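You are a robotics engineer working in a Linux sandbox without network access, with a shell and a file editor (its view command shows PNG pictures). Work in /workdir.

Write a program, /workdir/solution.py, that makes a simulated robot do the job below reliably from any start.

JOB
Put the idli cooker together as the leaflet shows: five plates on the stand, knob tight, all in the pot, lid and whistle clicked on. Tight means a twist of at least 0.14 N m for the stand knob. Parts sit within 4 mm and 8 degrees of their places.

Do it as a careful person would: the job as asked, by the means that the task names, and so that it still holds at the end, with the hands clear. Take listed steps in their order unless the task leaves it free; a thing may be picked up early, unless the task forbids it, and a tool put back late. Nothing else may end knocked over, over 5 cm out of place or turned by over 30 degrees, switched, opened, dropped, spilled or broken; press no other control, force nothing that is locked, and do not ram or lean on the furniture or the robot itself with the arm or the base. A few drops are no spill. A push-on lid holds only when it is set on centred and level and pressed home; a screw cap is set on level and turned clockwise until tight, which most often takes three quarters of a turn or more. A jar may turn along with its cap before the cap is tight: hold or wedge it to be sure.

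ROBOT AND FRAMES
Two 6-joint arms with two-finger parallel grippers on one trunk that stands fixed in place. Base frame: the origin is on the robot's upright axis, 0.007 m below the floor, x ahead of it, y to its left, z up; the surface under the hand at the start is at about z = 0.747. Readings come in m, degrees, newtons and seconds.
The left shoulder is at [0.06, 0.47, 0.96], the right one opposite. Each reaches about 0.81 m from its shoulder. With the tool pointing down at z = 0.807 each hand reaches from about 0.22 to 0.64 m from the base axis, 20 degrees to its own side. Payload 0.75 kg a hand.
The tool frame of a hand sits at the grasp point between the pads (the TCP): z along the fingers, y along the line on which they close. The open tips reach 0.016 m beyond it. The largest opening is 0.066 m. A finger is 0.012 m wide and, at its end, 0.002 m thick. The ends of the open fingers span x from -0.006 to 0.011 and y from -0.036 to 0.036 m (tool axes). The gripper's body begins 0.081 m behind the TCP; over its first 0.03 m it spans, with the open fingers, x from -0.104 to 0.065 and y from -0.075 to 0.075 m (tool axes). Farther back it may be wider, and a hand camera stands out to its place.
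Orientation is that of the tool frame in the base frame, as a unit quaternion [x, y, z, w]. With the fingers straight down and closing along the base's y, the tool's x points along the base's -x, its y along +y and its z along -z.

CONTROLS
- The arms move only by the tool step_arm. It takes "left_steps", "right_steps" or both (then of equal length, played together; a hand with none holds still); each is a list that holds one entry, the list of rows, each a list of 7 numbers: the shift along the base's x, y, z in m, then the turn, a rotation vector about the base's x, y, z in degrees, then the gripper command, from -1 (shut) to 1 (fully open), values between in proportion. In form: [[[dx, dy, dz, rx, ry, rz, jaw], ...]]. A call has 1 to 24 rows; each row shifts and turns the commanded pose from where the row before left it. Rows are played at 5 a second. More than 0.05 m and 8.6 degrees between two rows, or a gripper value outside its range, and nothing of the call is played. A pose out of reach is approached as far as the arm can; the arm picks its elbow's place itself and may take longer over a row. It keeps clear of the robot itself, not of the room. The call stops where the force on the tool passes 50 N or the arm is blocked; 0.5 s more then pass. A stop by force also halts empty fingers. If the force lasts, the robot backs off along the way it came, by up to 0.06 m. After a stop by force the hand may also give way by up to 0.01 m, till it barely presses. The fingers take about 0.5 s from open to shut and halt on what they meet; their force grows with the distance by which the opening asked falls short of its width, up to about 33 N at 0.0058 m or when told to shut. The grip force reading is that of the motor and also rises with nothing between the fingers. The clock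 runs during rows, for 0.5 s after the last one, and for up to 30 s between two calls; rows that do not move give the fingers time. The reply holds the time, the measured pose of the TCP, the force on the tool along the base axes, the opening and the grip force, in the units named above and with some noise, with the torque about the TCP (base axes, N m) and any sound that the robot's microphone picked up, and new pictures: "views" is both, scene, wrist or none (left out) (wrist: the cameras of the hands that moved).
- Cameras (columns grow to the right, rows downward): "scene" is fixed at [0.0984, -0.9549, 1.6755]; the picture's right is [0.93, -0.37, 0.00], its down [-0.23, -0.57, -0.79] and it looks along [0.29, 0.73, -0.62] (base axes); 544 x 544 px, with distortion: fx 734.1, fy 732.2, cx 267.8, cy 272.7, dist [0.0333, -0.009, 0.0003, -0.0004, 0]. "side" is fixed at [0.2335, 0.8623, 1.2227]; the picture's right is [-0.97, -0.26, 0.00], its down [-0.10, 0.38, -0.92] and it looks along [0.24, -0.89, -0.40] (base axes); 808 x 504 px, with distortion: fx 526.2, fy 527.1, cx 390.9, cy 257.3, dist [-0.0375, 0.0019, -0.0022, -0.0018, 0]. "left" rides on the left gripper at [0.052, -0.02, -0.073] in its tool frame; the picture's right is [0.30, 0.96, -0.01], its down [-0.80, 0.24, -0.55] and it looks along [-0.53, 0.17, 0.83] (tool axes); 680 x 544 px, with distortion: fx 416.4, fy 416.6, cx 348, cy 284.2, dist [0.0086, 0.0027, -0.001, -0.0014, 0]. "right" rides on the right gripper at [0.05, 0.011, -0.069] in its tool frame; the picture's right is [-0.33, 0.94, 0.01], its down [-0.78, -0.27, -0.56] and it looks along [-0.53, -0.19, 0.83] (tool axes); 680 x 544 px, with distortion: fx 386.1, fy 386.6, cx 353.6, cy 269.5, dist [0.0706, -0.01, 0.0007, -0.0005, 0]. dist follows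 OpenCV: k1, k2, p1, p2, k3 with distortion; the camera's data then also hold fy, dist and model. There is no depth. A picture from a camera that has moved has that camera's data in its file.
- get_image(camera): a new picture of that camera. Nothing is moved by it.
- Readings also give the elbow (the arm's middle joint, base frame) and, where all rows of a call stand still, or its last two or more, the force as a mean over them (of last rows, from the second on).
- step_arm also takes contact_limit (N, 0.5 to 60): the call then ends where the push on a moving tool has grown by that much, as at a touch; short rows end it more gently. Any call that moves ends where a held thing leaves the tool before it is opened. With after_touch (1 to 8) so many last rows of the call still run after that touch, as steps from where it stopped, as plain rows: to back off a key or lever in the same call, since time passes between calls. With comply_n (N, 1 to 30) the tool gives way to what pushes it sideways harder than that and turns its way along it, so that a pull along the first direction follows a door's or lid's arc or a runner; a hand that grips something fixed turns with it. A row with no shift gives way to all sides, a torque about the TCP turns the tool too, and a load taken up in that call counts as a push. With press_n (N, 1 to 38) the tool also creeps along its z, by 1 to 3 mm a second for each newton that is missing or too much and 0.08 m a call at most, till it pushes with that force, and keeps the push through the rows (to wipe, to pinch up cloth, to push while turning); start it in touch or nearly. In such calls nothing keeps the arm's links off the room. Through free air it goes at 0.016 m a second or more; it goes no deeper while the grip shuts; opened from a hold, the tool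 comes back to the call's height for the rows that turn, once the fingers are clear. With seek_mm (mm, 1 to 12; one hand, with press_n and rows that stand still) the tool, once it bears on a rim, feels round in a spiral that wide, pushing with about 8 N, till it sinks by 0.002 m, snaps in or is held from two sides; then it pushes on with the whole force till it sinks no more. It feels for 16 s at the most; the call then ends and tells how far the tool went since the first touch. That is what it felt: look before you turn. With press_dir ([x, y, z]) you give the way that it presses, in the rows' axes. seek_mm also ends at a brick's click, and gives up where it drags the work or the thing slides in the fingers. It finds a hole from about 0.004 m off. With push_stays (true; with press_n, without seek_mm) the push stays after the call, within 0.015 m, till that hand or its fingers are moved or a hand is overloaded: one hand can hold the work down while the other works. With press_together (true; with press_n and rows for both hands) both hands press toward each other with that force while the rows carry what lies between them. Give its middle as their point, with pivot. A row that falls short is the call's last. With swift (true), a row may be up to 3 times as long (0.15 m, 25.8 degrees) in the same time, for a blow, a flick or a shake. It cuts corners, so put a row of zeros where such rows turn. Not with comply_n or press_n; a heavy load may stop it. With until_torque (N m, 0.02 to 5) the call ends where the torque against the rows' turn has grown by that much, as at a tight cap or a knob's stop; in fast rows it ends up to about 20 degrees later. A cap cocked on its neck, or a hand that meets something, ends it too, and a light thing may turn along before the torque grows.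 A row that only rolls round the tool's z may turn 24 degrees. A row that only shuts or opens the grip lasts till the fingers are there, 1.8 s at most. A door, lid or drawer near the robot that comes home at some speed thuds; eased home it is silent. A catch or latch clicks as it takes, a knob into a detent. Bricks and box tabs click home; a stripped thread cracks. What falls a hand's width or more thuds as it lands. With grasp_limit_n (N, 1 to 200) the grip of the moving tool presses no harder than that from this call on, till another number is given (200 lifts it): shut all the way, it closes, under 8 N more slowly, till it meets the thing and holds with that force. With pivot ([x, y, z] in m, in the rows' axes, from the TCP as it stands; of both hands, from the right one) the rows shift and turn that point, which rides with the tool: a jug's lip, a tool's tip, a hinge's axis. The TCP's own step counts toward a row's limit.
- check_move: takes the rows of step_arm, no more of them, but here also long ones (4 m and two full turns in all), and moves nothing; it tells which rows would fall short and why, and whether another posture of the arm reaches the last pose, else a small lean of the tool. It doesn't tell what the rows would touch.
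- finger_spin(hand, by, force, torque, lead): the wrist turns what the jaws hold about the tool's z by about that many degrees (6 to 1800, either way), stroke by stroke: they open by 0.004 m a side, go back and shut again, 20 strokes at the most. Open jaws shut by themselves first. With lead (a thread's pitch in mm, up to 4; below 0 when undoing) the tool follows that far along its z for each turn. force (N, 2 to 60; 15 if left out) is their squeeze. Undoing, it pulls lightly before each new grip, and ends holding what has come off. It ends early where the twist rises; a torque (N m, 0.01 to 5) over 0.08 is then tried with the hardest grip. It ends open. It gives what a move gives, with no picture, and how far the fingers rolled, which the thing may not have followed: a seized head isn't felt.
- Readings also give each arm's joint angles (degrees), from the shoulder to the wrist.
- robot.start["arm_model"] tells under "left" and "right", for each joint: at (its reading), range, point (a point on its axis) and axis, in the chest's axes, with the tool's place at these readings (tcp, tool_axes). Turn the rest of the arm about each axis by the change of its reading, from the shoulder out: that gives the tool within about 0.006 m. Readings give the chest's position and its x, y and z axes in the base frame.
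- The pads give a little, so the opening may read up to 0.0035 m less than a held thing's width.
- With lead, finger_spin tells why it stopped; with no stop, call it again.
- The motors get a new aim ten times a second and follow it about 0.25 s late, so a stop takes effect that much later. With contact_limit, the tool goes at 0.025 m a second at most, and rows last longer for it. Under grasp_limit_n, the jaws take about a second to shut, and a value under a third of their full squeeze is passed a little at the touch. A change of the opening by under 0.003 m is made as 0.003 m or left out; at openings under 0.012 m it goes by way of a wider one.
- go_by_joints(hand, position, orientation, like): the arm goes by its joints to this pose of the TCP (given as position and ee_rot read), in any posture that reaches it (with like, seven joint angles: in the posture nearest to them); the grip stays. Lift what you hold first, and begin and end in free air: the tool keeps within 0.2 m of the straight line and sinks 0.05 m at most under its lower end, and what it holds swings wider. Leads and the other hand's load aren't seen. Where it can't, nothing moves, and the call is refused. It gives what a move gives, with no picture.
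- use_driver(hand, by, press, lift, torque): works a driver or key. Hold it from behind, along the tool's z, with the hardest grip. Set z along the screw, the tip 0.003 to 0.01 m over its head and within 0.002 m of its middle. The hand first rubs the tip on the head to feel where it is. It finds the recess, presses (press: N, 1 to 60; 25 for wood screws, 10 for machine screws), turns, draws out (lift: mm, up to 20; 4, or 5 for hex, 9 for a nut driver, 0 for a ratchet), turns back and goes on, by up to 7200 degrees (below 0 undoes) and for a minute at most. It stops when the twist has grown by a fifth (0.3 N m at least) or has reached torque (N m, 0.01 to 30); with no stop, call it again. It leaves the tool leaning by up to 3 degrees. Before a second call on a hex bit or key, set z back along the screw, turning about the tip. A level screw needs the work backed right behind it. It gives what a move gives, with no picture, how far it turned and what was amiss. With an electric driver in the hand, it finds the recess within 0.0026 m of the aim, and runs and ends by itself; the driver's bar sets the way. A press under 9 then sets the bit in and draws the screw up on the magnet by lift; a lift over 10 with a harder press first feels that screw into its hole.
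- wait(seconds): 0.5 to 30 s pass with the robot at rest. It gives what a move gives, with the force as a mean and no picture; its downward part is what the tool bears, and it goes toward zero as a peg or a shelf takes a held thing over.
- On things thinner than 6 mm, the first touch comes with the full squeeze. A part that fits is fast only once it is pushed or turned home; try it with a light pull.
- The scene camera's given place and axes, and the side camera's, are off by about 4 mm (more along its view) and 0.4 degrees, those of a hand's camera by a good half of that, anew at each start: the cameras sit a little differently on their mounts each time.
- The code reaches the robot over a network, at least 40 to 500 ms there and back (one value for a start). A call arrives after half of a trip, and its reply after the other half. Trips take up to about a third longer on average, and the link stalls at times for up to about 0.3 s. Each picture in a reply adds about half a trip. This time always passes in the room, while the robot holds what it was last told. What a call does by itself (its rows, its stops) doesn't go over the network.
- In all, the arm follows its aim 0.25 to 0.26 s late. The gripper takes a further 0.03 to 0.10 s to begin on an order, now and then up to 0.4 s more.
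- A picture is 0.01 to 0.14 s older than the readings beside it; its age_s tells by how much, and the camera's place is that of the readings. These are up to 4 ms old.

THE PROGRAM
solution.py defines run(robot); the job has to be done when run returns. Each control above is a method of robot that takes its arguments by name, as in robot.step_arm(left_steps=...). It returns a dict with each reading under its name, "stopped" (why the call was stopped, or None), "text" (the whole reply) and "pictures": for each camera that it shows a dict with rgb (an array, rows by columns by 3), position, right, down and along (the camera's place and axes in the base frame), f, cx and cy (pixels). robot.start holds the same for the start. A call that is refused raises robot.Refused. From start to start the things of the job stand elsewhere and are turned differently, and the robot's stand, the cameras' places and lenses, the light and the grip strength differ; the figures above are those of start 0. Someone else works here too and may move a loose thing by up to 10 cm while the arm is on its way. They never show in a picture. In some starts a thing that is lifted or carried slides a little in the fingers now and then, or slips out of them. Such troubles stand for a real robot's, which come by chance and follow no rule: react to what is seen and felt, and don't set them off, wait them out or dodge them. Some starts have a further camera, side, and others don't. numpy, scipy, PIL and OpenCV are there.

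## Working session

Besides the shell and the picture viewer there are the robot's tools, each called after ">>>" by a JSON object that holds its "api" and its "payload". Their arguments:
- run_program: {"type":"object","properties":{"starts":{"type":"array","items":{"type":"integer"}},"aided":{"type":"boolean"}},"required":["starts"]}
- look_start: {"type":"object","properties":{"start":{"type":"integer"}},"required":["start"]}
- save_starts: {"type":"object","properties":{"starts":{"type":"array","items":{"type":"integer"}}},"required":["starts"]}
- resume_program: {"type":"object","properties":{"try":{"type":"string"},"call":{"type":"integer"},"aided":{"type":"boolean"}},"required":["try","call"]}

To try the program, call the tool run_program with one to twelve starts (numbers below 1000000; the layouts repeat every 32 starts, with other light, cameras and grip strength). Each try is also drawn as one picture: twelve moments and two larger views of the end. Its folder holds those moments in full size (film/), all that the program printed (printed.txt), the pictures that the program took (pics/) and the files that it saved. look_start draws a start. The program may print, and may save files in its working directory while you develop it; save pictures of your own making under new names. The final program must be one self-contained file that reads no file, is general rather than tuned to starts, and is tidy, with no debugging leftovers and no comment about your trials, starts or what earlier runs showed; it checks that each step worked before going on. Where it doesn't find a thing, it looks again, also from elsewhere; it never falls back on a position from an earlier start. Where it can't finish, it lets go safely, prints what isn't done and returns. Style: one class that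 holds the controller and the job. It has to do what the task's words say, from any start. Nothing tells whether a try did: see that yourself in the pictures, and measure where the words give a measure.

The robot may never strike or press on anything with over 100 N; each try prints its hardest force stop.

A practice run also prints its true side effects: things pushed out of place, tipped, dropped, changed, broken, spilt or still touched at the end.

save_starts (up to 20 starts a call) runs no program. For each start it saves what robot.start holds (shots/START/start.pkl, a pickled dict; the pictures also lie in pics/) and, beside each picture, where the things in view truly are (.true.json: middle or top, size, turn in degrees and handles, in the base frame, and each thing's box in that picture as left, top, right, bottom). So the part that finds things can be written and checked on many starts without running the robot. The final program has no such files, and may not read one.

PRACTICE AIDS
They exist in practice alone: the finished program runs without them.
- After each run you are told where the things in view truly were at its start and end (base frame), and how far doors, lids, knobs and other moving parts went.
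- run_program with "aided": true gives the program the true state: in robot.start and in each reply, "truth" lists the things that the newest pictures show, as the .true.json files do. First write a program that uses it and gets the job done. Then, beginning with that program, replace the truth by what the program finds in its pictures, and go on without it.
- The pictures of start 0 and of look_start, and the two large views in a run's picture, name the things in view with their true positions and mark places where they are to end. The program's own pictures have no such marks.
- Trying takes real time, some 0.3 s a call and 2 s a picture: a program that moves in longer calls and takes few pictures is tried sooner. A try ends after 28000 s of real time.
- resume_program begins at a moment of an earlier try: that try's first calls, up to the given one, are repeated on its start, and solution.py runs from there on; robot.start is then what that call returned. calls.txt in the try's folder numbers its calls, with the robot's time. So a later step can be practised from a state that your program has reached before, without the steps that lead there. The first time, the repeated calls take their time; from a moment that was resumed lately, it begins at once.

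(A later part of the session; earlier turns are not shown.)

```bash
cd /workdir; cat src/p0_head.py; grep -n "^def \|^class \|    def " src/p1_geo.py src/p2_vis.py src/p3_cal.py
```

```text
"""Puts the idli cooker together: five plates on the stand, knob tight, all in the pot,
lid and whistle clicked on."""
from functools import partial
from itertools import product
from types import SimpleNamespace as Record

import cv2
import numpy as np
from numpy.linalg import inv, norm
from scipy.ndimage import gaussian_filter, maximum_filter
from scipy.spatial import cKDTree
from scipy.spatial.transform import Rotation

MM, DEG = 1e-3, np.pi / 180

# The robot
JOINTS = [0, 1, 3, 4, 5, 6]
LINK_MASSES = np.array([0, 0.8, 0.32, 0.41, 0.12, 0.65])
FRICTION = np.array([0.17, 0.5, 0.31, 0.12, 0.25, 0.15]) * DEG    # how far a moving joint trails
LOAD_FRICTION = np.array([0, 0.1, 0.03, 0, 0, 0]) * DEG           # and how much more for each N m
GIVE = np.array([0.2, 0.2, 0.1, 0.45, 0.45, 0]) * DEG             # how far it gives for each N m
HEAVY_LOAD, SHOULDER_LIMIT = 6.5, 12.0                            # N, and the N m that the shoulder can raise
FRICTION_PUSH = 5.0                                               # what friction adds to the force reading
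FAULT_SPREAD = np.r_[
    np.array([3, 2, 3.5]) * MM, np.array([.25, .25, .25]) * DEG,  # camera on its bracket
    np.array([4, 4, 3]) * MM, np.array([.25, .25, .25]) * DEG,    # shoulder on the trunk
    np.array([.5, .5, .5, 1.2, 2.2, 2.2]) * DEG,                  # joints' zeros
    np.full(12, .15) * DEG,                                       # once-a-turn errors
    np.array([.01, .03, .06, .15, .15, .01]) * DEG]               # give per N m
SIGHTING_NOISE = np.r_[np.full(3, 0.15 * MM), np.full(3, 0.06 * DEG)]
SPOT_NOISE, EDGE_NOISE = 0.2, 1.1                                 # pixels
FULL_OPENING = 66 * MM
TOOL_DOWN = np.diag([-1.0, 1.0, -1.0])
PAD = 10.5 * MM                                                   # how far beyond the TCP things are gripped
FINGERTIP = np.array([3, 0, 16]) * MM
TURNS = np.arange(-180, 180, 15) * DEG
TILTS = np.array([0, 10, 20, 30, 37, 44, 50]) * DEG
HOVER, LIFT = 50 * MM, 28 * MM
HAND_BOXES = np.array([                                           # x, y and z ranges in the tool frame
    [[-42, 28], [-70, 70], [-115, -83]], [[-42, 28], [-40, 40], [-235, -115]],
    [[-118, -42], [-26, 26], [-145, -93]], [[28, 64], [-32, 32], [-98, -72]]]) * MM

# The parts at their nominal size, each with its origin in the middle of its foot
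FACE, HUB_TOP = 10.5 * MM, 30.3 * MM
HOLES = np.array([[r * MM * np.cos(a * DEG), r * MM * np.sin(a * DEG), FACE]
                  for a, row in ((120, (32.7, 41.8, 50.9)), (240, (32.7, 41.8, 50.9)), (0, (32.7, 50.9)))
                  for r in row] + [[0, 0, HUB_TOP - 1.35 * MM]])
CREASES = np.array([(0, 0, 62.3), (-36.4, 0, 25), (18.2, 31.5, 25), (18.2, -31.5, 25)])     # wall and cups: x, y, radius
HOLE_SIZES = np.r_[np.full(8, 1.1), 2.2] * MM
LEANS = np.arange(-15, 16, 5) * DEG
FIRST_SEAT, PLATE_STEP, KNOB_SEAT, ROD_TOP = 11 * MM, 20.05 * MM, 121.3 * MM, 133 * MM      # on the stand
PALM_CLEAR = 23 * MM                                              # any lower, and the rod would meet the palm
POT_FLOOR, LID_SEAT, RIM, RIM_RADIUS = 4 * MM, 142 * MM, 151 * MM, 71.4 * MM                # on the pot
WHISTLE_SEAT, PIN_TOP = 38 * MM, 50 * MM                                                    # on the lid
BULK = {                                                          # cylinders: x, y, radius, foot, top (mm)
    "plate": [(0, 0, 64.5, 8, 15), (0, 0, 50, 0, 8), (0, 0, 8, 10, 30.3)],
    "stand": [(0, 0, 50.5, 0, 4), (0, 0, 9, 0, 21), (0, 0, 3.5, 0, 133)],
    "knob": [(0, 0, 13.5, 0, 22)],
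    "whistle": [(0, 0, 9, 0, 21)],
    "lid": [(0, 0, 77, 0, 14), (0, 0, 50, 0, 21), (0, 0, 12.5, 20, 38), (0, 0, 4, 20, 50)],
    "pot": [(0, 0, 72.5, 0, 151)] + [(x, y, 15, 118, 131) for x in (-84, 84) for y in (-13, 13)]}
OUTLINES = {                                                      # tone, its change outward, circles (radius, height)
    "plate": [("steel", 0, [(64.0, 9.5), (64.7, 14.8)])] + [("steel", 0, [(r, 10.5, x, y)]) for x, y, r in CREASES],
    "stand": [("steel", -1, [(50.8, 2.6)])],
    "knob": [("light", 1, [(8.5, -0.6), (12.95, 11.3), (12.85, 20.7)])],
    "whistle": [("red", -1, [(8.9, 0), (9, 16.5), (5.55, 20.7)])],
    "lid": [("steel", 1, [(62.1, 10.9)]), ("steel", -1, [(76.5, 8.3)]), ("light", 1, [(12.05, 21.2), (12.2, 37.4)])],
    "pot": [("steel", 1, [(70.1, 150.1)]), ("steel", -1, [(72.7, 149.9)])]}
LEAST_SHARE = {"plate": 0.5, "stand": 0.68, "knob": 0.6, "whistle": 0.55, "lid": 0.45, "pot": 0.42}
LOOSENESS = {"plate": (10, 3, 2), "stand": (10, 0.3, 0.05), "knob": (10, 0.05, 0.02),       # see spread_of
             "whistle": (10, 0.05, 0.02), "lid": (10, 2, 1), "pot": (10, 0.5, 0.03)}
LEANING = (10, 6, 5)
PLAY = {"plate": (2, 4, 0.7, 0.2), "lid": (3, 4, 2, 0.3),                                   # in the fingers
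        "knob": (0.002, 3, 0.002), "whistle": (0.002, 3, 0.002)}
GRIPS = {                                                         # height, offset along the tool's x, opening, width
    "plate": (23, 3, 38, 16.5), "stand": (116, 2, 34, 6), "knob": (12, 0, 46, 25.3),
    "whistle": (9.5, 3, 40, 17), "lid": (29, 2, 46, 23.5), "pot": (130, 3, 34, 3.2)}
PRESSING = {"lid": (38, 14), "whistle": (21, 0)}                  # height of the top, opening
WORKING_REACH = {"plate": 0.54, "stand": 0.53, "knob": 0.555, "whistle": 0.58, "lid": 0.65, "pot": 0.45}
SPACINGS = {                                                      # from a part's middle to others', for room to work
    "plate": {"stand": 0.14, "pot": 0.18},
    "stand": {"plate": 0.135, "whistle": 0.085, "knob": 0.105, "lid": 0.147, "pot": 0.175, "lane": 0.175},
    "knob": {"stand": 0.135, "pot": 0.16},
    "whistle": {"stand": 0.085, "pot": 0.16, "lane": 0.13},
    "lid": {"pot": 0.17},
    "pot": {"stand": 0.17, "whistle": 0.125, "lid": 0.165}}
STAGGER = 60 * DEG                                                # each plate against the one below
TOP_TURN = 150 * DEG                                              # the top plate against the pot's handles
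TIGHT = 0.14                                                      # N m
STROKE = 158 * DEG                                                # the wrist's roll to either side

# The part of the counter that is searched
CELL = 2 * MM
GROUND = np.moveaxis(np.mgrid[0.14:0.78:CELL, -0.56:0.8:CELL], 0, 2)
BOARD_THICKNESS = 11.5 * MM
src/p1_geo.py:5:def rot(vec):
src/p1_geo.py:11:def rotvec(mat):
src/p1_geo.py:15:def frame(pos=(0, 0, 0), mat=np.eye(3)):
src/p1_geo.py:23:def upright(pos, yaw=0.0):
src/p1_geo.py:27:def apply(pose, points):
src/p1_geo.py:33:def nudged(pose, step):
src/p1_geo.py:39:def raised(pose, height):
src/p1_geo.py:43:def gap(a, b):
src/p1_geo.py:49:def wrap(angle, period=2 * np.pi):
src/p1_geo.py:53:def yaw_of(pose):
src/p1_geo.py:57:def tilt_of(pose):
src/p1_geo.py:61:def apart(a, b):
src/p1_geo.py:66:def spread_of(level, height, tilt, pinch=1.0):
src/p1_geo.py:71:def circle(radius, height, count):
src/p1_geo.py:78:def read_arm(start, hand):
src/p1_geo.py:90:def chain(arm, q):
src/p1_geo.py:102:def jacobian(arm, q):
src/p1_geo.py:107:def gravity_torques(arm, q):
src/p1_geo.py:117:def sag(arm, q):
src/p1_geo.py:121:def friction(arm, q):
src/p1_geo.py:125:def strain(arm, q):
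src/p1_geo.py:131:def shoulder_lag(arm, q):
src/p1_geo.py:137:def true_tool(arm, q, faults):
src/p1_geo.py:145:def solve_joints(arm, tool):
src/p1_geo.py:166:def joints_for(arm, tool):
src/p1_geo.py:174:def leeway(arm, q):
src/p1_geo.py:180:def hand_axes(heading, tilt):
src/p1_geo.py:186:def finger_corners(opening, side):
src/p1_geo.py:194:def hand_points(opening):
src/p1_geo.py:200:def glide(start, end, extra_turn=0.0, spacing=0.01):
src/p2_vis.py:5:def to_pixels(view, points):
src/p2_vis.py:17:def project(view, points):
src/p2_vis.py:21:def masked(view, points):
src/p2_vis.py:26:def on_level(view, pixels, height):
src/p2_vis.py:34:def dark_spots(rgb):
src/p2_vis.py:66:def fit_pose(view, pose, points, pixels, normals, guess, spread, scale, noise, soft):
src/p2_vis.py:83:def hole_marks(view, pose, scale, reach):
src/p2_vis.py:96:def match_holes(view, guess, scale, spread):
src/p2_vis.py:108:def find_plates(view, floor, scale):
src/p2_vis.py:150:def colour_cast(rgb):
src/p2_vis.py:157:def tones(rgb):
src/p2_vis.py:164:def sample(image, pixels):
src/p2_vis.py:169:def outline_marks(view, pose, outlines, scale, reach):
src/p2_vis.py:196:def cup_guess(view, guess, scale):
src/p2_vis.py:212:def refine(view, kind, pose, guess, scale, spread, slack):
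src/p2_vis.py:225:def match(view, kind, guess, scale, spread, expected=True, slack=6 * MM):
src/p2_vis.py:243:def handle_scores(view, pose, scale):
src/p2_vis.py:256:def ground_pixels(view, height, slant=np.inf):
src/p2_vis.py:264:def find_rings(view, kind, floor, scale):
src/p2_vis.py:281:def find_blobs(view, kind, floor, scale):
src/p2_vis.py:304:def likely_places(view, kind, floor, scale):
src/p2_vis.py:311:def find_board(views, height, inside):
src/p3_cal.py:5:def whitener(info, floor):
src/p3_cal.py:12:def calibrate(arms, sightings, scale, board):
src/p3_cal.py:24:        def add(columns, slopes, miss, robust=True):
```

```bash
cd /workdir; sed -n 1,400p src/p4_ctl.py
```

```text
class IdliCooker:
    """Controls the two arms and does the job."""

    def __init__(self, robot):
        self.robot = robot
        self.left, self.right = self.arms = [read_arm(robot.start, hand) for hand in ("left", "right")]
        self.things = [Record(kind=kind, name=name, pose=None, parts=[], base=None) for kind, name in (
            ("pot", "pot"), ("lid", "lid"), ("stand", "stand"), ("knob", "knob"), ("whistle", "whistle"),
            *(("plate", f"plate {number}") for number in range(1, 6)))]
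        self.pot, self.lid, self.stand, self.knob, self.whistle, *self.plates = self.things
        self.scale, self.board, self.outline, self.lane, self.tight = 1.0, 0.755, None, None, False
        self.sightings, self.stack, self.strays, self.snaps, self.handles_seen = [], [], [], 0, 0
        self.read(robot.start)
        for arm in self.arms:
            arm.faults, arm.slack = np.zeros(len(FAULT_SPREAD)), np.array([0, 0.2, 0.15, 0, 0, 0]) * DEG
            arm.aim = arm.q - sag(arm, arm.q) + arm.slack
            arm.jaw, arm.held, arm.grip, arm.eased, arm.free_height = 1.0, None, None, None, 0
            arm.cast = colour_cast(np.asarray(robot.start["pictures"][arm.name]["rgb"]))
            self.view_of(arm, robot.start)

    # ------------------------------------------------------------ readings

    def call(self, control, **arguments):
        reply = getattr(self.robot, control)(**arguments)
        self.read(reply)
        return reply

    def read(self, reply):
        self.snaps += any(sound in str(reply.get("heard")) for sound in ("snap", "click"))
        for arm in self.arms:
            if arm.name + "_position" in reply:
                arm.q = np.radians(reply[arm.name + "_joint angles"])[JOINTS]
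                arm.reading = frame(reply[arm.name + "_position"],
                                    Rotation.from_quat(reply[arm.name + "_ee_rot"]).as_matrix())
                arm.opening = reply[arm.name + "_width"]
                arm.push, arm.twist = reply[arm.name + "_ft_force"][2], reply[arm.name + "_torque"][2]

    def tool(self, arm):
        """Where the tool truly is."""
        return true_tool(arm, arm.q, arm.faults) @ inv(chain(arm, arm.q)[0]) @ arm.reading

    def view_of(self, arm, reply):
        """A hand camera's picture with all that is needed to measure in it."""
        picture = reply["pictures"][arm.name]
        axes = np.array([picture["right"], picture["down"], picture["along"]]).T
        camera = frame(picture["position"], rot(rotvec(axes)))
        arm.mount = inv(arm.reading) @ camera
        view = Record(arm=arm, q=arm.q.copy(), mount=inv(chain(arm, arm.q)[0]) @ camera,
                      heading=np.arctan2(-arm.reading[0, 1], arm.reading[1, 1]),
                      rgb=np.ascontiguousarray(picture["rgb"], np.uint8),
                      focal=np.array([picture["f"], picture.get("fy", picture["f"])]),
                      centre=np.array([picture["cx"], picture["cy"]]),
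                      dist=np.array(picture.get("dist", np.zeros(5)), float))
        view.spots, view.tones = dark_spots(view.rgb), tones(view.rgb / arm.cast)
        view.clear = np.ones(view.rgb.shape[:2], np.uint8)
        view.pose = nudged(arm.mount, arm.faults[:6])
        for side in (-1, 1):
            view.clear = masked(view, finger_corners(arm.opening, side)[:30])
        view.clear = cv2.erode(view.clear, np.ones((9, 9), np.uint8))
        return self.placed(view)

    def placed(self, view):
        """The view with its camera where the newest calibration puts it."""
        view.pose = true_tool(view.arm, view.q, view.arm.faults) @ nudged(view.mount, view.arm.faults[:6])
        return view

    def look(self, arm):
        still = [[[0.0] * 6 + [arm.jaw]]]
        return self.view_of(arm, self.call("step_arm", views="wrist", **{arm.name + "_steps": still}))

    # -------------------------------------------------------------- motion

    def play(self, arm, aims, **options):
        """Sends the joints' aims as rows. Tells whether all of them were played."""
        for first in range(0, len(aims), 24):
            part = aims[first:first + 24]
            poses = chain(arm, np.vstack([arm.aim, part]))[0]
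            rows = np.c_[gap(poses[1:], poses[:-1]) / [1, 1, 1, DEG, DEG, DEG], np.full(len(part), arm.jaw)]
            before = arm.aim - arm.q + sag(arm, arm.q)
            reply = self.call("step_arm", **{arm.name + "_steps": [rows.tolist()]}, **options)
            arm.aim, limit = part[-1], friction(arm, arm.q)
            arm.slack = np.clip(arm.slack + arm.aim - arm.q + sag(arm, arm.q) - before, -limit, limit)
            if reply["stopped"] or any("out of reach" in key for key in reply):
                arm.aim, arm.slack = arm.q, np.clip(sag(arm, arm.q), -limit, limit)
                return False
        return True

    def follow(self, arm, path, speed, **options):
        """Moves the joints along a path (changes from where they are), leading them by their friction."""
        if self.heavy(arm.held):
            outward = np.linalg.solve(jacobian(arm, arm.q), np.r_[chain(arm, arm.q)[1][4, :2] - arm.shoulder[:2], 0, 0, 0, 0])
            path = path + np.outer(shoulder_lag(arm, arm.q + path), outward / outward[1])
        tips = chain(arm, arm.q + path)[0]
        steps = gap(tips[1:], tips[:-1])
        elbow_step = np.interp(arm.q[2] + path[1:, 2], [50 * DEG, 75 * DEG], [6 * DEG, 50 * DEG]) * speed
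        effort = np.maximum.reduce([norm(steps[:, :3], axis=1) / (0.2 * speed), norm(steps[:, 3:], axis=1) / (6 * DEG),
                                    abs(np.diff(path, axis=0)).max(1) / (8 * DEG), abs(np.diff(path[:, 2])) / elbow_step])
        progress = np.r_[0, np.cumsum(effort)]
        count = int(np.ceil(progress[-1] + min(progress[-1], 3) + 1e-9))
        paces = np.minimum(np.minimum(np.arange(1, count + 1), np.arange(count, 0, -1)), 4)
        times = np.cumsum(paces) / paces.sum() * progress[-1]
        lead, last, aims = arm.slack.copy(), np.zeros(6), [arm.aim]
        for change in np.array([np.interp(times, progress, column) for column in path.T]).T:
            moving = abs(change - last) > 0.03 * DEG
            lead[moving] = (friction(arm, arm.q + change) * np.sign(change - last))[moving]
            last[moving] = change[moving]
            aim = arm.aim + change + lead - arm.slack + sag(arm, arm.q) - sag(arm, arm.q + change)
            step = gap(*chain(arm, [aim, aims[-1]])[0])
            pieces = 1 + int(max(norm(step[:3]) / 0.047, norm(step[3:]) / (8.2 * DEG)))
            aims += list(np.linspace(aims[-1], aim, pieces + 1)[1:])
        return self.play(arm, np.array(aims[1:]), **options)

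    def trace(self, arm, poses, speed, **options):
        q = joints_for(arm, poses)
        return self.follow(arm, q - q[0], speed, **options)

    def straight(self, arm, goal, speed=0.08, **options):
        return self.trace(arm, glide(self.tool(arm), goal), speed, **options)

    def nudge(self, arm, step):
        """Makes one small move of the tool."""
        return self.follow(arm, np.array([np.zeros(6), np.linalg.solve(jacobian(arm, arm.q), step)]), 0.04)

    def settle(self, arm, goal, within=0.7 * MM):
        """Corrects the pose in small steps till the tool rests at the goal."""
        lag, relaxed = 0, (arm.aim - arm.q, arm.slack)
        for _ in range(9):
            before = self.tool(arm)
            miss = gap(goal, before)
            if norm(miss[:2]) < within and abs(miss[2]) < 1.7 * within and norm(miss[3:]) < within * 15:
                return
            self.nudge(arm, 0.8 * miss)
            lag = lag + 0.8 * miss[:3] - gap(self.tool(arm), before)[:3]
            if np.hypot(norm(lag[:2]), min(lag[2], 0)) > 18 * MM:
                arm.eased = relaxed
                raise RuntimeError("something is in the hand's way")

    def lower(self, arm, goal, step=2.5 * MM):
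        """Feels its way down to the goal. Tells whether it came to bear on something first."""
        stalls = []
        while len(stalls) < 3 + self.heavy(arm.held):
            here = self.tool(arm)
            miss = gap(goal, here)
            if miss[2] > -0.7 * MM:
                arm.eased = None
                return False
            down = min(step, max(-miss[2], 1.2 * MM))
            if not stalls:
                arm.eased = arm.aim - arm.q, arm.slack
            if not (self.bear(arm, 2.5) if stalls else self.nudge(arm, np.r_[miss[:2] / 2, -down, miss[3:] / 2])):
                break
            stalls.append(here[2, 3] - self.tool(arm)[2, 3])
            free = stalls[0] > 0.5 * down or sum(stalls[1:]) > (0.6 + 0.3 * len(stalls)) * MM
            if free and arm.push < FRICTION_PUSH + 12:
                stalls = []
        self.check_hold(arm)
        return True

    def bear(self, arm, force):
        """Leads the joints just so far as adds this much force straight down."""
        return self.play(arm, [arm.aim - force * GIVE * jacobian(arm, arm.q)[2]])

    def press(self, arm, force):
        """Bears down with that force, or till something snaps in."""
        arm.eased, snaps, height = arm.eased or (arm.aim - arm.q, arm.slack), self.snaps, self.tool(arm)[2, 3]
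        for _ in range(20):
            missing = force + FRICTION_PUSH - arm.push
            if missing < 0 or self.snaps > snaps or self.tool(arm)[2, 3] < height - 0.012:
                break
            if not self.bear(arm, np.clip(0.6 * missing, 2, 5)):
                break

    def ease(self, arm):
        """Takes off the push and the twist with which the hand bears on something."""
        if arm.eased:
            lead, slack = arm.eased
            self.play(arm, np.linspace(arm.aim, arm.q + lead, 6)[1:])
            arm.slack, arm.eased = slack, None

    def roll(self, arm, angle, step, **options):
        """Turns the last joint to that angle. Tells whether it got there."""
        aims = np.tile(arm.aim, (2 + int(abs(angle - arm.aim[5]) / step), 1))
        aims[:, 5] = np.linspace(arm.aim[5], angle, len(aims))
        return self.play(arm, aims[1:], **options)

    def set_opening(self, arm, opening):
        jaw = float(np.clip(2 * opening / FULL_OPENING - 1, -1, 1))
        if jaw != arm.jaw:
            arm.jaw = jaw
            self.play(arm, np.tile(arm.aim, (4, 1)))

    def check_hold(self, arm):
        if arm.held and arm.opening < 0.6 * arm.width - MM:
            thing, arm.held = arm.held, None
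            self.move(thing, self.tool(arm) @ arm.grip)
            raise self.astray(thing, "slipped out of the fingers")

    def astray(self, thing, how="has gone astray"):
        """Notes that the thing has to be looked for, and gives the setback to raise."""
        if all(thing is not stray for stray in self.strays):
            self.strays.append(thing)
        return RuntimeError(f"the {thing.kind} {how}")

    # ------------------------------------------------------------ planning

    def move(self, thing, pose):
        """Notes a thing's new pose, and that of all that is on it."""
        for part in thing.parts:
            self.move(part, pose @ inv(thing.pose) @ part.pose)
        thing.pose = pose

    def family(self, thing):
        """The thing and all that is on it."""
        return [thing] + [member for part in thing.parts for member in self.family(part)] if thing else []

    def heavy(self, thing):
        return thing is self.pot or len(self.family(thing)) > 3

    def others(self, *things):
        left_out = {member.name for thing in things for member in self.family(thing)}
        return [thing for thing in self.things if thing.pose is not None and thing.name not in left_out]

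    def cylinders(self, things):
        """The things' bulk as rows of x, y, radius and top in the base frame."""
        rows = []
        for thing in things:
            for x, y, radius, foot, top in np.array(BULK[thing.kind]) * MM * self.scale:
                ends = apply(thing.pose, [[x, y, foot], [x, y, top]])
                rows.append([*ends.mean(0)[:2], radius + norm(ends[1, :2] - ends[0, :2]) / 2,
                             ends[:, 2].max() + radius * np.sin(tilt_of(thing.pose))])
        return np.array(rows).reshape(-1, 4)

    def skin(self, thing):
        """Points on the outside of a thing and of all that is on it, in its own frame."""
        points = []
        for member in self.family(thing):
            for x, y, radius, foot, top in np.array(BULK[member.kind]) * MM * self.scale:
                for z in np.linspace(foot, top, 2 + int((top - foot) / 0.04)):
                    points.append(apply(member.pose, circle(radius, z, 6 + int(radius / 0.003)) + [x, y, 0]))
        return apply(inv(thing.pose), np.vstack(points))

    def inset(self, xy):
        """How far inside the board's edge points lie."""
        if self.outline is None:
            return 0.1
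        inward = (np.roll(self.outline, -1, 0) - self.outline) @ [[0, 1], [-1, 0]]
        inward /= norm(inward, axis=1)[:, None]
        return (xy @ inward.T - (self.outline * inward).sum(1)).min(-1)

    def floor(self, xy):
        return self.board - BOARD_THICKNESS * (self.inset(xy) < -3 * MM)

    def standing(self, pose):
        """The pose set upright on the board or the counter."""
        return upright([*pose[:2, 3], self.floor(pose[:2, 3])], yaw_of(pose))

    def room(self, poses, points, things):
        """Least distance of points that ride with a pose from the things and from what stands
        behind the board, for each pose."""
        cloud = apply(poses, points)
        back = 0.66 if self.outline is None else self.outline[:, 0].max() + 0.02
        least = back + 0.5 * (cloud[..., 2] - self.board) - cloud[..., 0]
        for x, y, radius, top in self.cylinders(things):
            out, up = np.hypot(cloud[..., 0] - x, cloud[..., 1] - y) - radius, cloud[..., 2] - top
            least = np.minimum(least, np.where(np.minimum(out, up) > 0, np.hypot(out, up), np.maximum(out, up)))
        return least.min(-1)

    def crossings(self, arm, start, end, load):
        """Ways from one pose to another: straight, turning the other way, by the joints, or bent aside."""
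        for turn in (0, 2 * np.pi, -2 * np.pi):
            yield glide(start, end, turn)
        way = true_tool(arm, np.linspace(*joints_for(arm, np.array([start, end])), 40), arm.faults)
        aside = np.cross(end[:3, 3] - start[:3, 3], [0, 0, 1]) / max(apart(start, end), 0.2)
        for bend in (0, 0.05, -0.05, 0.1, -0.1, 0.15, -0.15) if load else (0,):
            yield frame(np.outer(bend * np.sin(np.linspace(0, np.pi, 40)), aside)) @ way

    def route(self, arm, start, goal, load=None, grip=None):
        """Tool poses from the start to the goal: up no farther than needed, across, and down."""
        points, things, ends = hand_points(arm.opening), self.others(load), np.array([start, goal])
        if load:
            points = np.vstack([hand_points(self.grips(load)[2]), apply(grip, self.skin(load))])
        end_room = np.minimum(self.room(ends, points, things), 0.02)
        best, best_room = None, -0.012
        for height in ends[:, 2, 3].max() + np.arange(0, 0.25, 0.025):
            tops = []
            for end in ends:
                inward = np.r_[(arm.shoulder - end[:3, 3])[:2], 0]
                options = frame(np.linspace(0, 0.3, 21)[:, None] * inward) @ raised(end, height - end[2, 3])
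                need = min(leeway(arm, joints_for(arm, end)), 18 * DEG if load else 3 * DEG) - 0.5 * DEG
                tops.append(options[np.argmax(np.minimum(leeway(arm, joints_for(arm, options)), need))])
            for way in self.crossings(arm, *tops, load):
                poses = np.concatenate([glide(start, tops[0]), way, glide(tops[1], goal)])
                q = joints_for(arm, poses)
                spare = leeway(arm, q)
                need = min(spare[0], spare[-1], 10 * DEG if load else 0) - DEG
                if (spare.min() < need or abs(np.diff(q, axis=0)).max() > 25 * DEG
                        or self.heavy(load) and shoulder_lag(arm, q).max() > 2.5 * DEG):
                    continue
                from_ends = poses[:, None, :3, 3] - ends[:, :3, 3]
                allowed = np.where(norm(from_ends[..., :2], axis=2) < 4 * MM, end_room - 0.1 * (end_room < 0),
                                   np.maximum(end_room, 0))
                wanted = np.minimum((allowed - 2 * MM + 0.03 * norm(from_ends, axis=2)).min(1), 0.02)
                lowest = apply(poses, points)[..., 2].min(1)
                spare_room = min((self.room(poses, points, things) - wanted).min(),
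                                 lowest.min() + MM - min(lowest[0], lowest[-1], self.board + 0.015))
                if spare_room >= 0:
                    return poses
                if spare_room > best_room + MM:
                    best, best_room = poses, spare_room
        return best

    def travel(self, arm, goal):
        """Goes to the goal round what is in the way."""
        for speed in (1, 0.5):
            poses = self.route(arm, self.tool(arm), goal, arm.held, arm.grip)
            if poses is None:
                raise RuntimeError("there is no free way for the hand")
            arrived = self.trace(arm, poses, speed * (0.1 if arm.held else 0.17))
            self.check_hold(arm)
            if arrived:
                arm.free_height = goal[2, 3]
                if not arm.held:
                    arm.aim = arm.aim + 0.7 * (arm.q - sag(arm, arm.q) + arm.slack - arm.aim)
                return
            self.straight(arm, raised(self.tool(arm), 0.02))
        raise RuntimeError("the arm was stopped on its way")

    def park(self, arm):
        goal = frame([0.34, 0.46 * np.sign(arm.shoulder[1]), 1.06], hand_axes(0.0, 0.0))
        if norm(gap(goal, self.tool(arm))[:3]) > 0.04:
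            self.travel(arm, goal)

    def make_way(self, arm):
        """Gets the other arm out of this one's way."""
        self.park(self.right if arm is self.left else self.left)

    def grips(self, thing, tilts=TILTS):
        """Tool poses that grip the thing, in its own frame, the opening to come with, and the width."""
        kind, seat = (("knob", KNOB_SEAT) if self.knob.base is thing else
                      ("lid", LID_SEAT) if self.lid.base is thing else (thing.kind, 0))
        height, offset, opening, width = np.array(GRIPS[kind]) * MM
        radii = (-RIM_RADIUS, RIM_RADIUS) if kind == "pot" else (0,)
        turns, tilts, radii = np.array(list(product(TURNS, tilts, radii))).T
        axes = hand_axes(turns, tilts)
        heights = self.scale * (height + seat) + 2 * MM * np.sin(tilts)
        points = np.outer(heights, [0, 0, 1]) + self.scale * radii[:, None] * axes[:, :, 1] - axes @ [offset, 0, PAD]
        off_handles = (radii == 0) | (abs(np.cos(turns)) > 0.6)
        return frame(points, axes)[off_handles], opening, width * self.scale

    def effort(self, arm, tools, heavy=False):
        """How awkward it is to come down into these tool poses; infinite where it can't be done."""
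        q = joints_for(arm, np.array([tools, raised(tools, HOVER)]))
        elbow = q[..., 2].min(0)
        cost = (np.arccos(np.clip(-tools[..., 2, 2], -1, 1)) + 0.5 * abs(q[0, ..., 3]) + 0.12 * q[0, ..., 5] ** 2
                + 4 * np.maximum(60 * DEG - elbow, 0) ** 2)
        if heavy:
            cost = np.where(elbow > 42 * DEG, cost + 0.5 * np.maximum(strain(arm, q[0]) + 0.5, 0), np.inf)
        return np.where(leeway(arm, q).min(0) > 2 * DEG, cost, np.inf)

    def grip_costs(self, arm, thing, pose, grips, opening, base=None):
        """What speaks against each grip with the thing at that pose."""
        room = self.room(pose @ grips, hand_points(opening), self.others(thing, base))
        tips = apply(pose @ grips, np.vstack([finger_corners(opening, side)[:6] for side in (-1, 1)]))
        in_board = np.minimum(self.inset(tips[..., :2]) + 0.01, 4 * (self.board - 2 * MM - tips[..., 2])).max(-1)
        return (self.effort(arm, pose @ grips, self.heavy(thing)) + 150 * np.maximum(in_board, 0)
                + np.where(room > 2 * MM, 100 * np.maximum(0.012 - room, 0), np.inf))

    def unease(self, thing, spots, without=None):
        """By how much spots are too far for the left hand to work upright on the thing, or too cramped."""
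        reach = norm(spots - self.left.shoulder[:2], axis=-1)
        worst = np.maximum(reach - WORKING_REACH[thing.kind], 0.33 - reach)
        for other in self.others(thing, without):
            spacing = SPACINGS[thing.kind].get(other.kind)
            if spacing and not other.base:
                worst = np.maximum(worst, spacing * self.scale - norm(spots - other.pose[:2, 3], axis=-1))
        return np.maximum(worst, self.in_lane(thing, spots)) if self.tight else worst

    def in_lane(self, thing, spots):
        """By how much the thing would be in the way by which the pot is to come."""
        if self.lane is None or "lane" not in SPACINGS[thing.kind]:
            return np.full(spots.shape[:-1], -1.0)
        return SPACINGS[thing.kind]["lane"] * self.scale - cKDTree(self.lane).query(spots)[0]

    def plan_lane(self):
        """The pot's way along the board's front, from where the left hand takes it over to where it is filled."""
        spots = self.board_spots(RIM_RADIUS + 0.01)
        left, right = (norm(spots - arm.shoulder[:2], axis=1) for arm in self.arms)
        cost = np.maximum(right, 0.58) + 5 * np.maximum(0.135 - norm(spots - self.whistle.pose[:2, 3], axis=1), 0)
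        berth = spots[np.argmin(cost + 3 * np.maximum(left - 0.44, 0))]
        return np.linspace(spots[np.argmin(cost + 3 * abs(left - 0.6) + 0.2 * norm(spots - berth, axis=1))], berth, 8)

    def board_spots(self, margin):
        return GROUND[::5, ::5][self.inset(GROUND[::5, ::5]) > margin]

    def free_spots(self, thing):
        """Spots on the board where the thing has room, and how much."""
        radius = BULK["plate" if thing is self.stand else thing.kind][0][2] * MM * self.scale
        spots = self.board_spots(0.6 * radius + 0.02)
```

```bash
cd /workdir; sed -n 401,670p src/p4_ctl.py
```

```text
        bulk = self.cylinders(self.others(thing))
        room = (norm(spots[:, None] - bulk[:, :2], axis=2) - bulk[:, 2]).min(1) - radius
        return spots[room > 7 * MM], room[room > 7 * MM]

    def plan_drop(self, arm, thing, grips, taking, away=None):
        """Plans for putting the thing down in the arm's reach, at a handy spot or just away from another thing,
        given what each of the grips costs in the taking."""
        spots, room = self.free_spots(thing)
        unease, way = self.unease(thing, spots), norm(spots - thing.pose[:2, 3], axis=1)
        worth = way + 25 * np.maximum(0.03 - room, 0) + np.clip(50 * (self.in_lane(thing, spots) + 0.015), 0, 1.2)
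        for other in self.strays + [away] * bool(away):
            worth += 30 * np.maximum(0.25 - norm(spots - other.pose[:2, 3], axis=1), 0)
        if away:
            worth[norm(spots - away.pose[:2, 3], axis=1) < apart(thing.pose, away.pose) + 0.02] = np.inf
        else:
            worth += np.where(unease > -4 * MM, 2 + 8 * unease, 20 * np.maximum(unease + 0.025, 0))
            if not arm.held:
                worth[(unease > max(self.unease(thing, thing.pose[:2, 3]) - 0.03, -4 * MM)) | (way < 0.03)] = np.inf
        order = np.argsort(worth + 10 * np.maximum(norm(spots - arm.shoulder[:2], axis=1) - 0.6, 0))
        plans, opening, skin, q = [], self.grips(thing)[1], self.skin(thing), joints_for(arm, thing.pose @ grips)
        for i in np.r_[order[:6], order[6:280:7]]:
            poses = upright([*spots[i], self.board], TURNS)
            if (worth[i] + taking.min() < min((plan.cost + 1.5 for plan in plans), default=np.inf)
                    and np.isfinite(self.effort(arm, poses[:, None] @ grips)).any()):
                costs = worth[i] + taking + self.grip_costs(arm, thing, poses[:, None], grips, opening)
                costs[self.room(poses, skin, self.others(thing)) < 6 * MM] = np.inf
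                if self.heavy(thing):
                    change = (joints_for(arm, poses[:, None] @ grips) - q) * (strain(arm, q) > -0.2)[:, None]
                    costs += np.where(change[..., 1] < 0, np.inf, 0.7 * norm(change[..., 3:], axis=-1))
                plans += [Record(cost=costs[turn, k], arm=arm, grip=grips[k], pose=poses[turn])
                          for k, turn in enumerate(costs.argmin(0)) if costs[turn, k] < np.inf]
        return plans

    def best_drop(self, thing, plans):
        """The cheapest of the plans for which there is a free way, or None."""
        plans = sorted(plans, key=lambda plan: plan.cost)
        for plan in plans[:5] + plans[5::1 + len(plans) // 20]:
            start = self.tool(plan.arm) if plan.arm.held else raised(thing.pose @ plan.grip, LIFT)
            if self.route(plan.arm, start, raised(plan.pose @ plan.grip, LIFT), thing, inv(plan.grip)) is not None:
                return plan
        return None

    def plan_shift(self, thing, away):
        """The arm, the grip and the new pose by which the thing is best moved, or None."""
        grips, opening, _ = self.grips(thing)
        plans, tilts = [], grips[:, 2, 2].round(3)
        for arm in self.arms:
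            taking = self.grip_costs(arm, thing, thing.pose, grips, opening)
            choice = [i for tilt in set(tilts) for i in np.argsort(taking + 99 * (tilts != tilt))[:3]
                      if taking[i] < np.inf and tilts[i] == tilt]
            if choice:
                plans += self.plan_drop(arm, thing, grips[choice], taking[choice], away)
        return self.best_drop(thing, plans)

    def in_the_way(self, thing):
        """Where no hand gets at the thing, the others without which one would."""
        def open_to_hand(without):
            return any(self.grip_costs(arm, thing, thing.pose, grips, opening, without).min() < np.inf for arm in self.arms)

        grips, opening, _ = self.grips(thing)
        return [] if open_to_hand(None) else [other for other in self.others(thing) if not other.base and open_to_hand(other)]

    def plan_fit(self, thing, base, heights, turns, tilts):
        """The cost, the left hand's grip and the best of the turns for taking the thing down
        through these heights on the base."""
        grips, opening, _ = self.grips(thing, tilts)
        poses = [upright(base.pose[:3, 3] + [0, 0, height], turns)[:, None] for height in heights]
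        costs = (self.grip_costs(self.left, thing, thing.pose, grips, opening)
                 + np.max([self.grip_costs(self.left, thing, pose, grips, opening, base.base or base) for pose in poses], 0))
        turn, grip = np.unravel_index(costs.argmin(), costs.shape)
        return costs.min(), grips[grip], turns[turn]

    # -------------------------------------------------------------- seeing

    def viewpoint(self, arm, target, distance, turn, tilt, lowest):
        """A free pose from which the hand's camera sees the target, near a wished turn and tilt."""
        heading = np.arctan2(*(target - arm.shoulder)[1::-1]) + turn
        turns, tilts, stretch = np.array(list(product(TURNS, np.arange(-30, 41, 10) * DEG, (1, 1.2, 1.45, 1.75)))).T
        camera = nudged(arm.mount, arm.faults[:6])
        axes = hand_axes(heading + turns, tilts)
        spot = apply(camera, np.outer(distance * stretch, [0, -0.27, 0.96]))
        poses = frame(target - (axes @ spot[..., None])[..., 0], axes)
        cost = abs(turns) + 1.5 * abs(tilts - tilt) + 2.5 * (stretch - 1)
        cost[(leeway(arm, joints_for(arm, poses)) < 5 * DEG) | (poses[:, 2, 3] < self.board + lowest)] = np.inf
        for i in np.argsort(cost)[:np.isfinite(cost).sum()]:
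            if (self.room(poses[i], hand_points(FULL_OPENING), self.others()) > 0.025
                    and not self.behind_pot((poses[i] @ camera)[:3, 3], target)):
                return poses[i]
        return None

    def behind_pot(self, eye, point):
        if self.pot.pose is None:
            return False
        ray = apply(inv(self.pot.pose), np.linspace(point, eye, 30))
        inside = (norm(ray[:, :2], axis=1) < RIM_RADIUS + 0.01) & (ray[:, 2] < RIM + 0.01)
        return inside.any() and not inside[0]

    def look_at(self, arm, target, distance, turn=0.0, tilt=0.0, lowest=0.2):
        """A picture of the target, or None where the arm finds no place to take it from."""
        self.make_way(arm)
        pose = self.viewpoint(arm, np.asarray(target, float), distance, turn, tilt, lowest)
        if pose is None or self.route(arm, self.tool(arm), pose) is None:
            return None
        self.travel(arm, pose)
        self.set_opening(arm, FULL_OPENING)
        return self.look(arm)

    def face(self, thing):
        """The part by which a thing shows from above."""
        if thing is self.stand and self.stack:
            return self.stack[-1]
        return self.lid if self.lid.base is thing else thing

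    def face_point(self, thing):
        face = self.face(thing)
        return apply(face.pose, [0, 0, RIM * (face is self.pot)])

    def vacant(self, thing, pose):
        """Whether the thing could stand at this pose, given where all else is."""
        radius = BULK[thing.kind][0][2]
        nested = (self.pot, self.stand) if self.tight and thing.kind in ("pot", "stand") else ()
        return self.inset(pose[:2, 3]) > -0.17 and pose[0, 3] < 0.72 and all(
            apart(pose, other.pose) > 0.8 * max(radius, BULK[other.kind][0][2]) * MM
            for other in self.others(thing, *nested))

    def spot(self, view, thing, face=None):
        """The fit of the thing's face in the picture: where it was, or else anywhere;
        lying as it did, unless it fits much better leaning on something."""
        face = face or self.face(thing)
        lift = 0 if face is thing else face.pose[2, 3] - thing.pose[2, 3]
        spreads = [(LOOSENESS[face.kind], 1)] + [(LEANING, 0.7)] * (face.kind not in ("knob", "whistle"))
        for expected in (True, False)[thing.pose is None:]:
            guesses = [face.pose] if expected else [
                guess for floor in (self.board, self.board - BOARD_THICKNESS)
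                for guess in likely_places(view, face.kind, floor + lift, self.scale)
                if self.floor(guess[:2, 3]) == floor and self.vacant(thing, guess)]
            fits = [(trust * fit.count, fit) for guess, (spread, trust) in product(guesses, spreads)
                    if (fit := match(view, face.kind, guess, self.scale, spread_of(*spread), expected and trust == 1))
                    and (face is thing or abs(fit.pose[2, 3] - self.floor(fit.pose[:2, 3]) - lift - 3 * MM) < 0.011)]
            if fits:
                return max(fits, key=lambda pair: pair[0])[1]
        return None

    def sight(self, view, thing, face=None):
        """Notes where the picture shows the thing. Tells whether it shows it."""
        face = face or self.face(thing)
        fit = view and self.spot(view, thing, face)
        if not fit:
            return False
        level, middle = tilt_of(fit.pose) < 3 * DEG, [0, 0, RIM * (face is self.pot)]
        if level:
            fit.pose = upright(apply(fit.pose, middle) - middle, yaw_of(fit.pose))
        if face is not thing:
            pose = fit.pose @ inv(face.pose) @ thing.pose
            self.move(thing, self.standing(pose) if level else pose)
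        elif thing is self.pot and not thing.parts:
            scores = handle_scores(view, fit.pose, self.scale)
            if scores.max() >= min(self.handles_seen, 4):
                fit.pose = fit.pose @ upright([0, 0, 0], wrap(3 * DEG * scores.argmax(), np.pi))
            self.handles_seen = max(self.handles_seen, scores.max())
        self.move(face, fit.pose)
        return True

    def search(self, thing):
        """Looks for the thing, first where it was last and then all over the counter."""
        spots = list(product((0.33, 0.53), np.linspace(-0.3, 0.6, 6)))
        if thing.pose is not None:
            last = thing.pose[:2, 3]
            spots = [last] + sorted(spots, key=lambda xy: norm(xy - last))
        height = self.board + 0.5 * RIM * (thing is self.pot or bool(thing.parts))
        for turn, xy in [(-50, spots[0]), *product((0, 70), spots)]:
            arm = self.left if xy[1] > -0.04 else self.right
            if self.sight(self.look_at(arm, [*xy, height], 0.3, turn * DEG), thing):
                return
        raise RuntimeError(f"the {thing.kind} is nowhere to be seen")

    def review(self):
        """Checks from above that the loose things are still where they were, and finds those that aren't."""
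        def shows(view, thing):
            face = self.face(thing)
            fit = view and match(view, face.kind, face.pose, self.scale, spread_of(*LOOSENESS[face.kind]), expected=False)
            return fit and apart(fit.pose, face.pose) < 0.01

        unseen = [thing for thing in self.others() if not thing.base]
        while unseen:
            thing = min(unseen, key=lambda thing: (BULK[thing.kind][0][2], -thing.pose[1, 3]))
            view = self.look_at(self.left, self.face_point(thing), 0.33)
            if not shows(view, thing) and not self.sight(view, thing):
                self.search(thing)
            unseen = [other for other in unseen if other is not thing and not shows(view, other)]

    def locate(self, arm, thing):
        """Measures the thing's place from close by."""
        for turn in (0, 60, -60):
            target = self.face_point(thing)
            if self.sight(self.look_at(arm, target, 0.21, turn * DEG, lowest=0.15), thing):
                if norm(self.face_point(thing) - target) < 0.03:
                    return
            elif turn:
                self.search(thing)
        raise RuntimeError(f"the {thing.kind} can't be made out")

    def study(self, view):
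        """Adds what a picture shows of the large parts to the map and to the calibration."""
        def note(thing, fit, noise):
            relative = inv(view.pose) @ fit.pose
            relative[:3, 3] /= self.scale
            self.sightings.append(Record(arm=view.arm, q=view.q, mount=view.mount, relative=relative, thing=thing,
                                         weight=whitener(fit.info, noise * SIGHTING_NOISE)))

        def adjust():
            self.scale, self.board = calibrate(self.arms, self.sightings, self.scale, self.board)
            self.placed(view)

        first = len(self.sightings)
        for fit in find_plates(view, self.board, self.scale):
            plate = min(self.plates, key=lambda plate: 0.105 if plate.pose is None else apart(plate.pose, fit.pose))
            if 1 in fit.holes and 4 in fit.holes:
                plate.pose = fit.pose if plate.pose is None else plate.pose
                note(plate, fit, 1)
        adjust()
        for thing in (self.pot, self.lid, self.stand):
            if self.sight(view, thing):
                fit = match(view, thing.kind, thing.pose, self.scale, spread_of(20, 20, 4), False, 3 * MM)
                if fit and fit.count > 60:
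                    note(thing, fit, 8)
        adjust()
        for new in self.sightings[first:]:
            if norm(apply(view.pose, self.scale * new.relative[:3, 3])[:2] - new.thing.pose[:2, 3]) > 0.015:
                self.sightings = [old for old in self.sightings if old is new or old.thing is not new.thing]
                adjust()
        return view

    def survey(self):
        """Finds the parts and the board, and learns how the arms and their cameras are off."""
        def study(arm, xy, *how, **options):
            view = self.look_at(arm, [*xy, self.board], *how, **options)
            views.extend([self.study(view)] if view else [])

        def nearest(arm, things):
            spots = [thing.pose[:2, 3] for thing in things if thing.pose is not None]
            return sorted(spots, key=lambda xy: norm(xy - arm.shoulder[:2]))

        views = []
        for xy in ((0.38, 0.25), (0.36, 0.05), (0.54, 0.12), (0.54, 0.42), (0.34, 0.46)):
            study(self.left, xy, 0.33)
        for xy in nearest(self.right, self.plates)[:1] + [(0.35, -0.02), (0.56, -0.05), (0.55, -0.22), (0.35, -0.25)]:
            study(self.right, xy, 0.33)
        for thing in (self.pot, self.stand, self.lid, *self.plates):
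            if thing.pose is None:
                self.search(thing)
        marks = nearest(self.right, self.plates)[:1] + nearest(self.right, [self.lid])
        for i, (turn, tilt) in enumerate([(0, 20), (-130, 0), (50, 10), (-60, 20), (-50, 10), (70, -20), (0, 35), (140, 10)]):
            study(self.right, marks[i % 2], 0.22, turn * DEG, tilt * DEG, lowest=0.07)
        marks = nearest(self.left, self.plates)
        for i, (turn, tilt) in enumerate([(-140, 0), (-70, 20), (-20, -20), (0, 30), (30, 20), (90, 25), (140, -20), (150, 10)]):
            study(self.left, marks[i % 5], 0.21, turn * DEG, tilt * DEG, lowest=0.07)
        views = [self.placed(view) for view in views]
        self.outline = find_board(views, self.board, np.array(nearest(self.left, self.things)))
        for thing in (self.knob, self.whistle):
            fits = [fit for view in views if (fit := self.spot(view, thing))]
            if fits:
                thing.pose = max(fits, key=lambda a: a.count + sum(b.count for b in fits if apart(a.pose, b.pose) < 0.012)).pose
            else:
                self.search(thing)
        self.lane = self.plan_lane()
```

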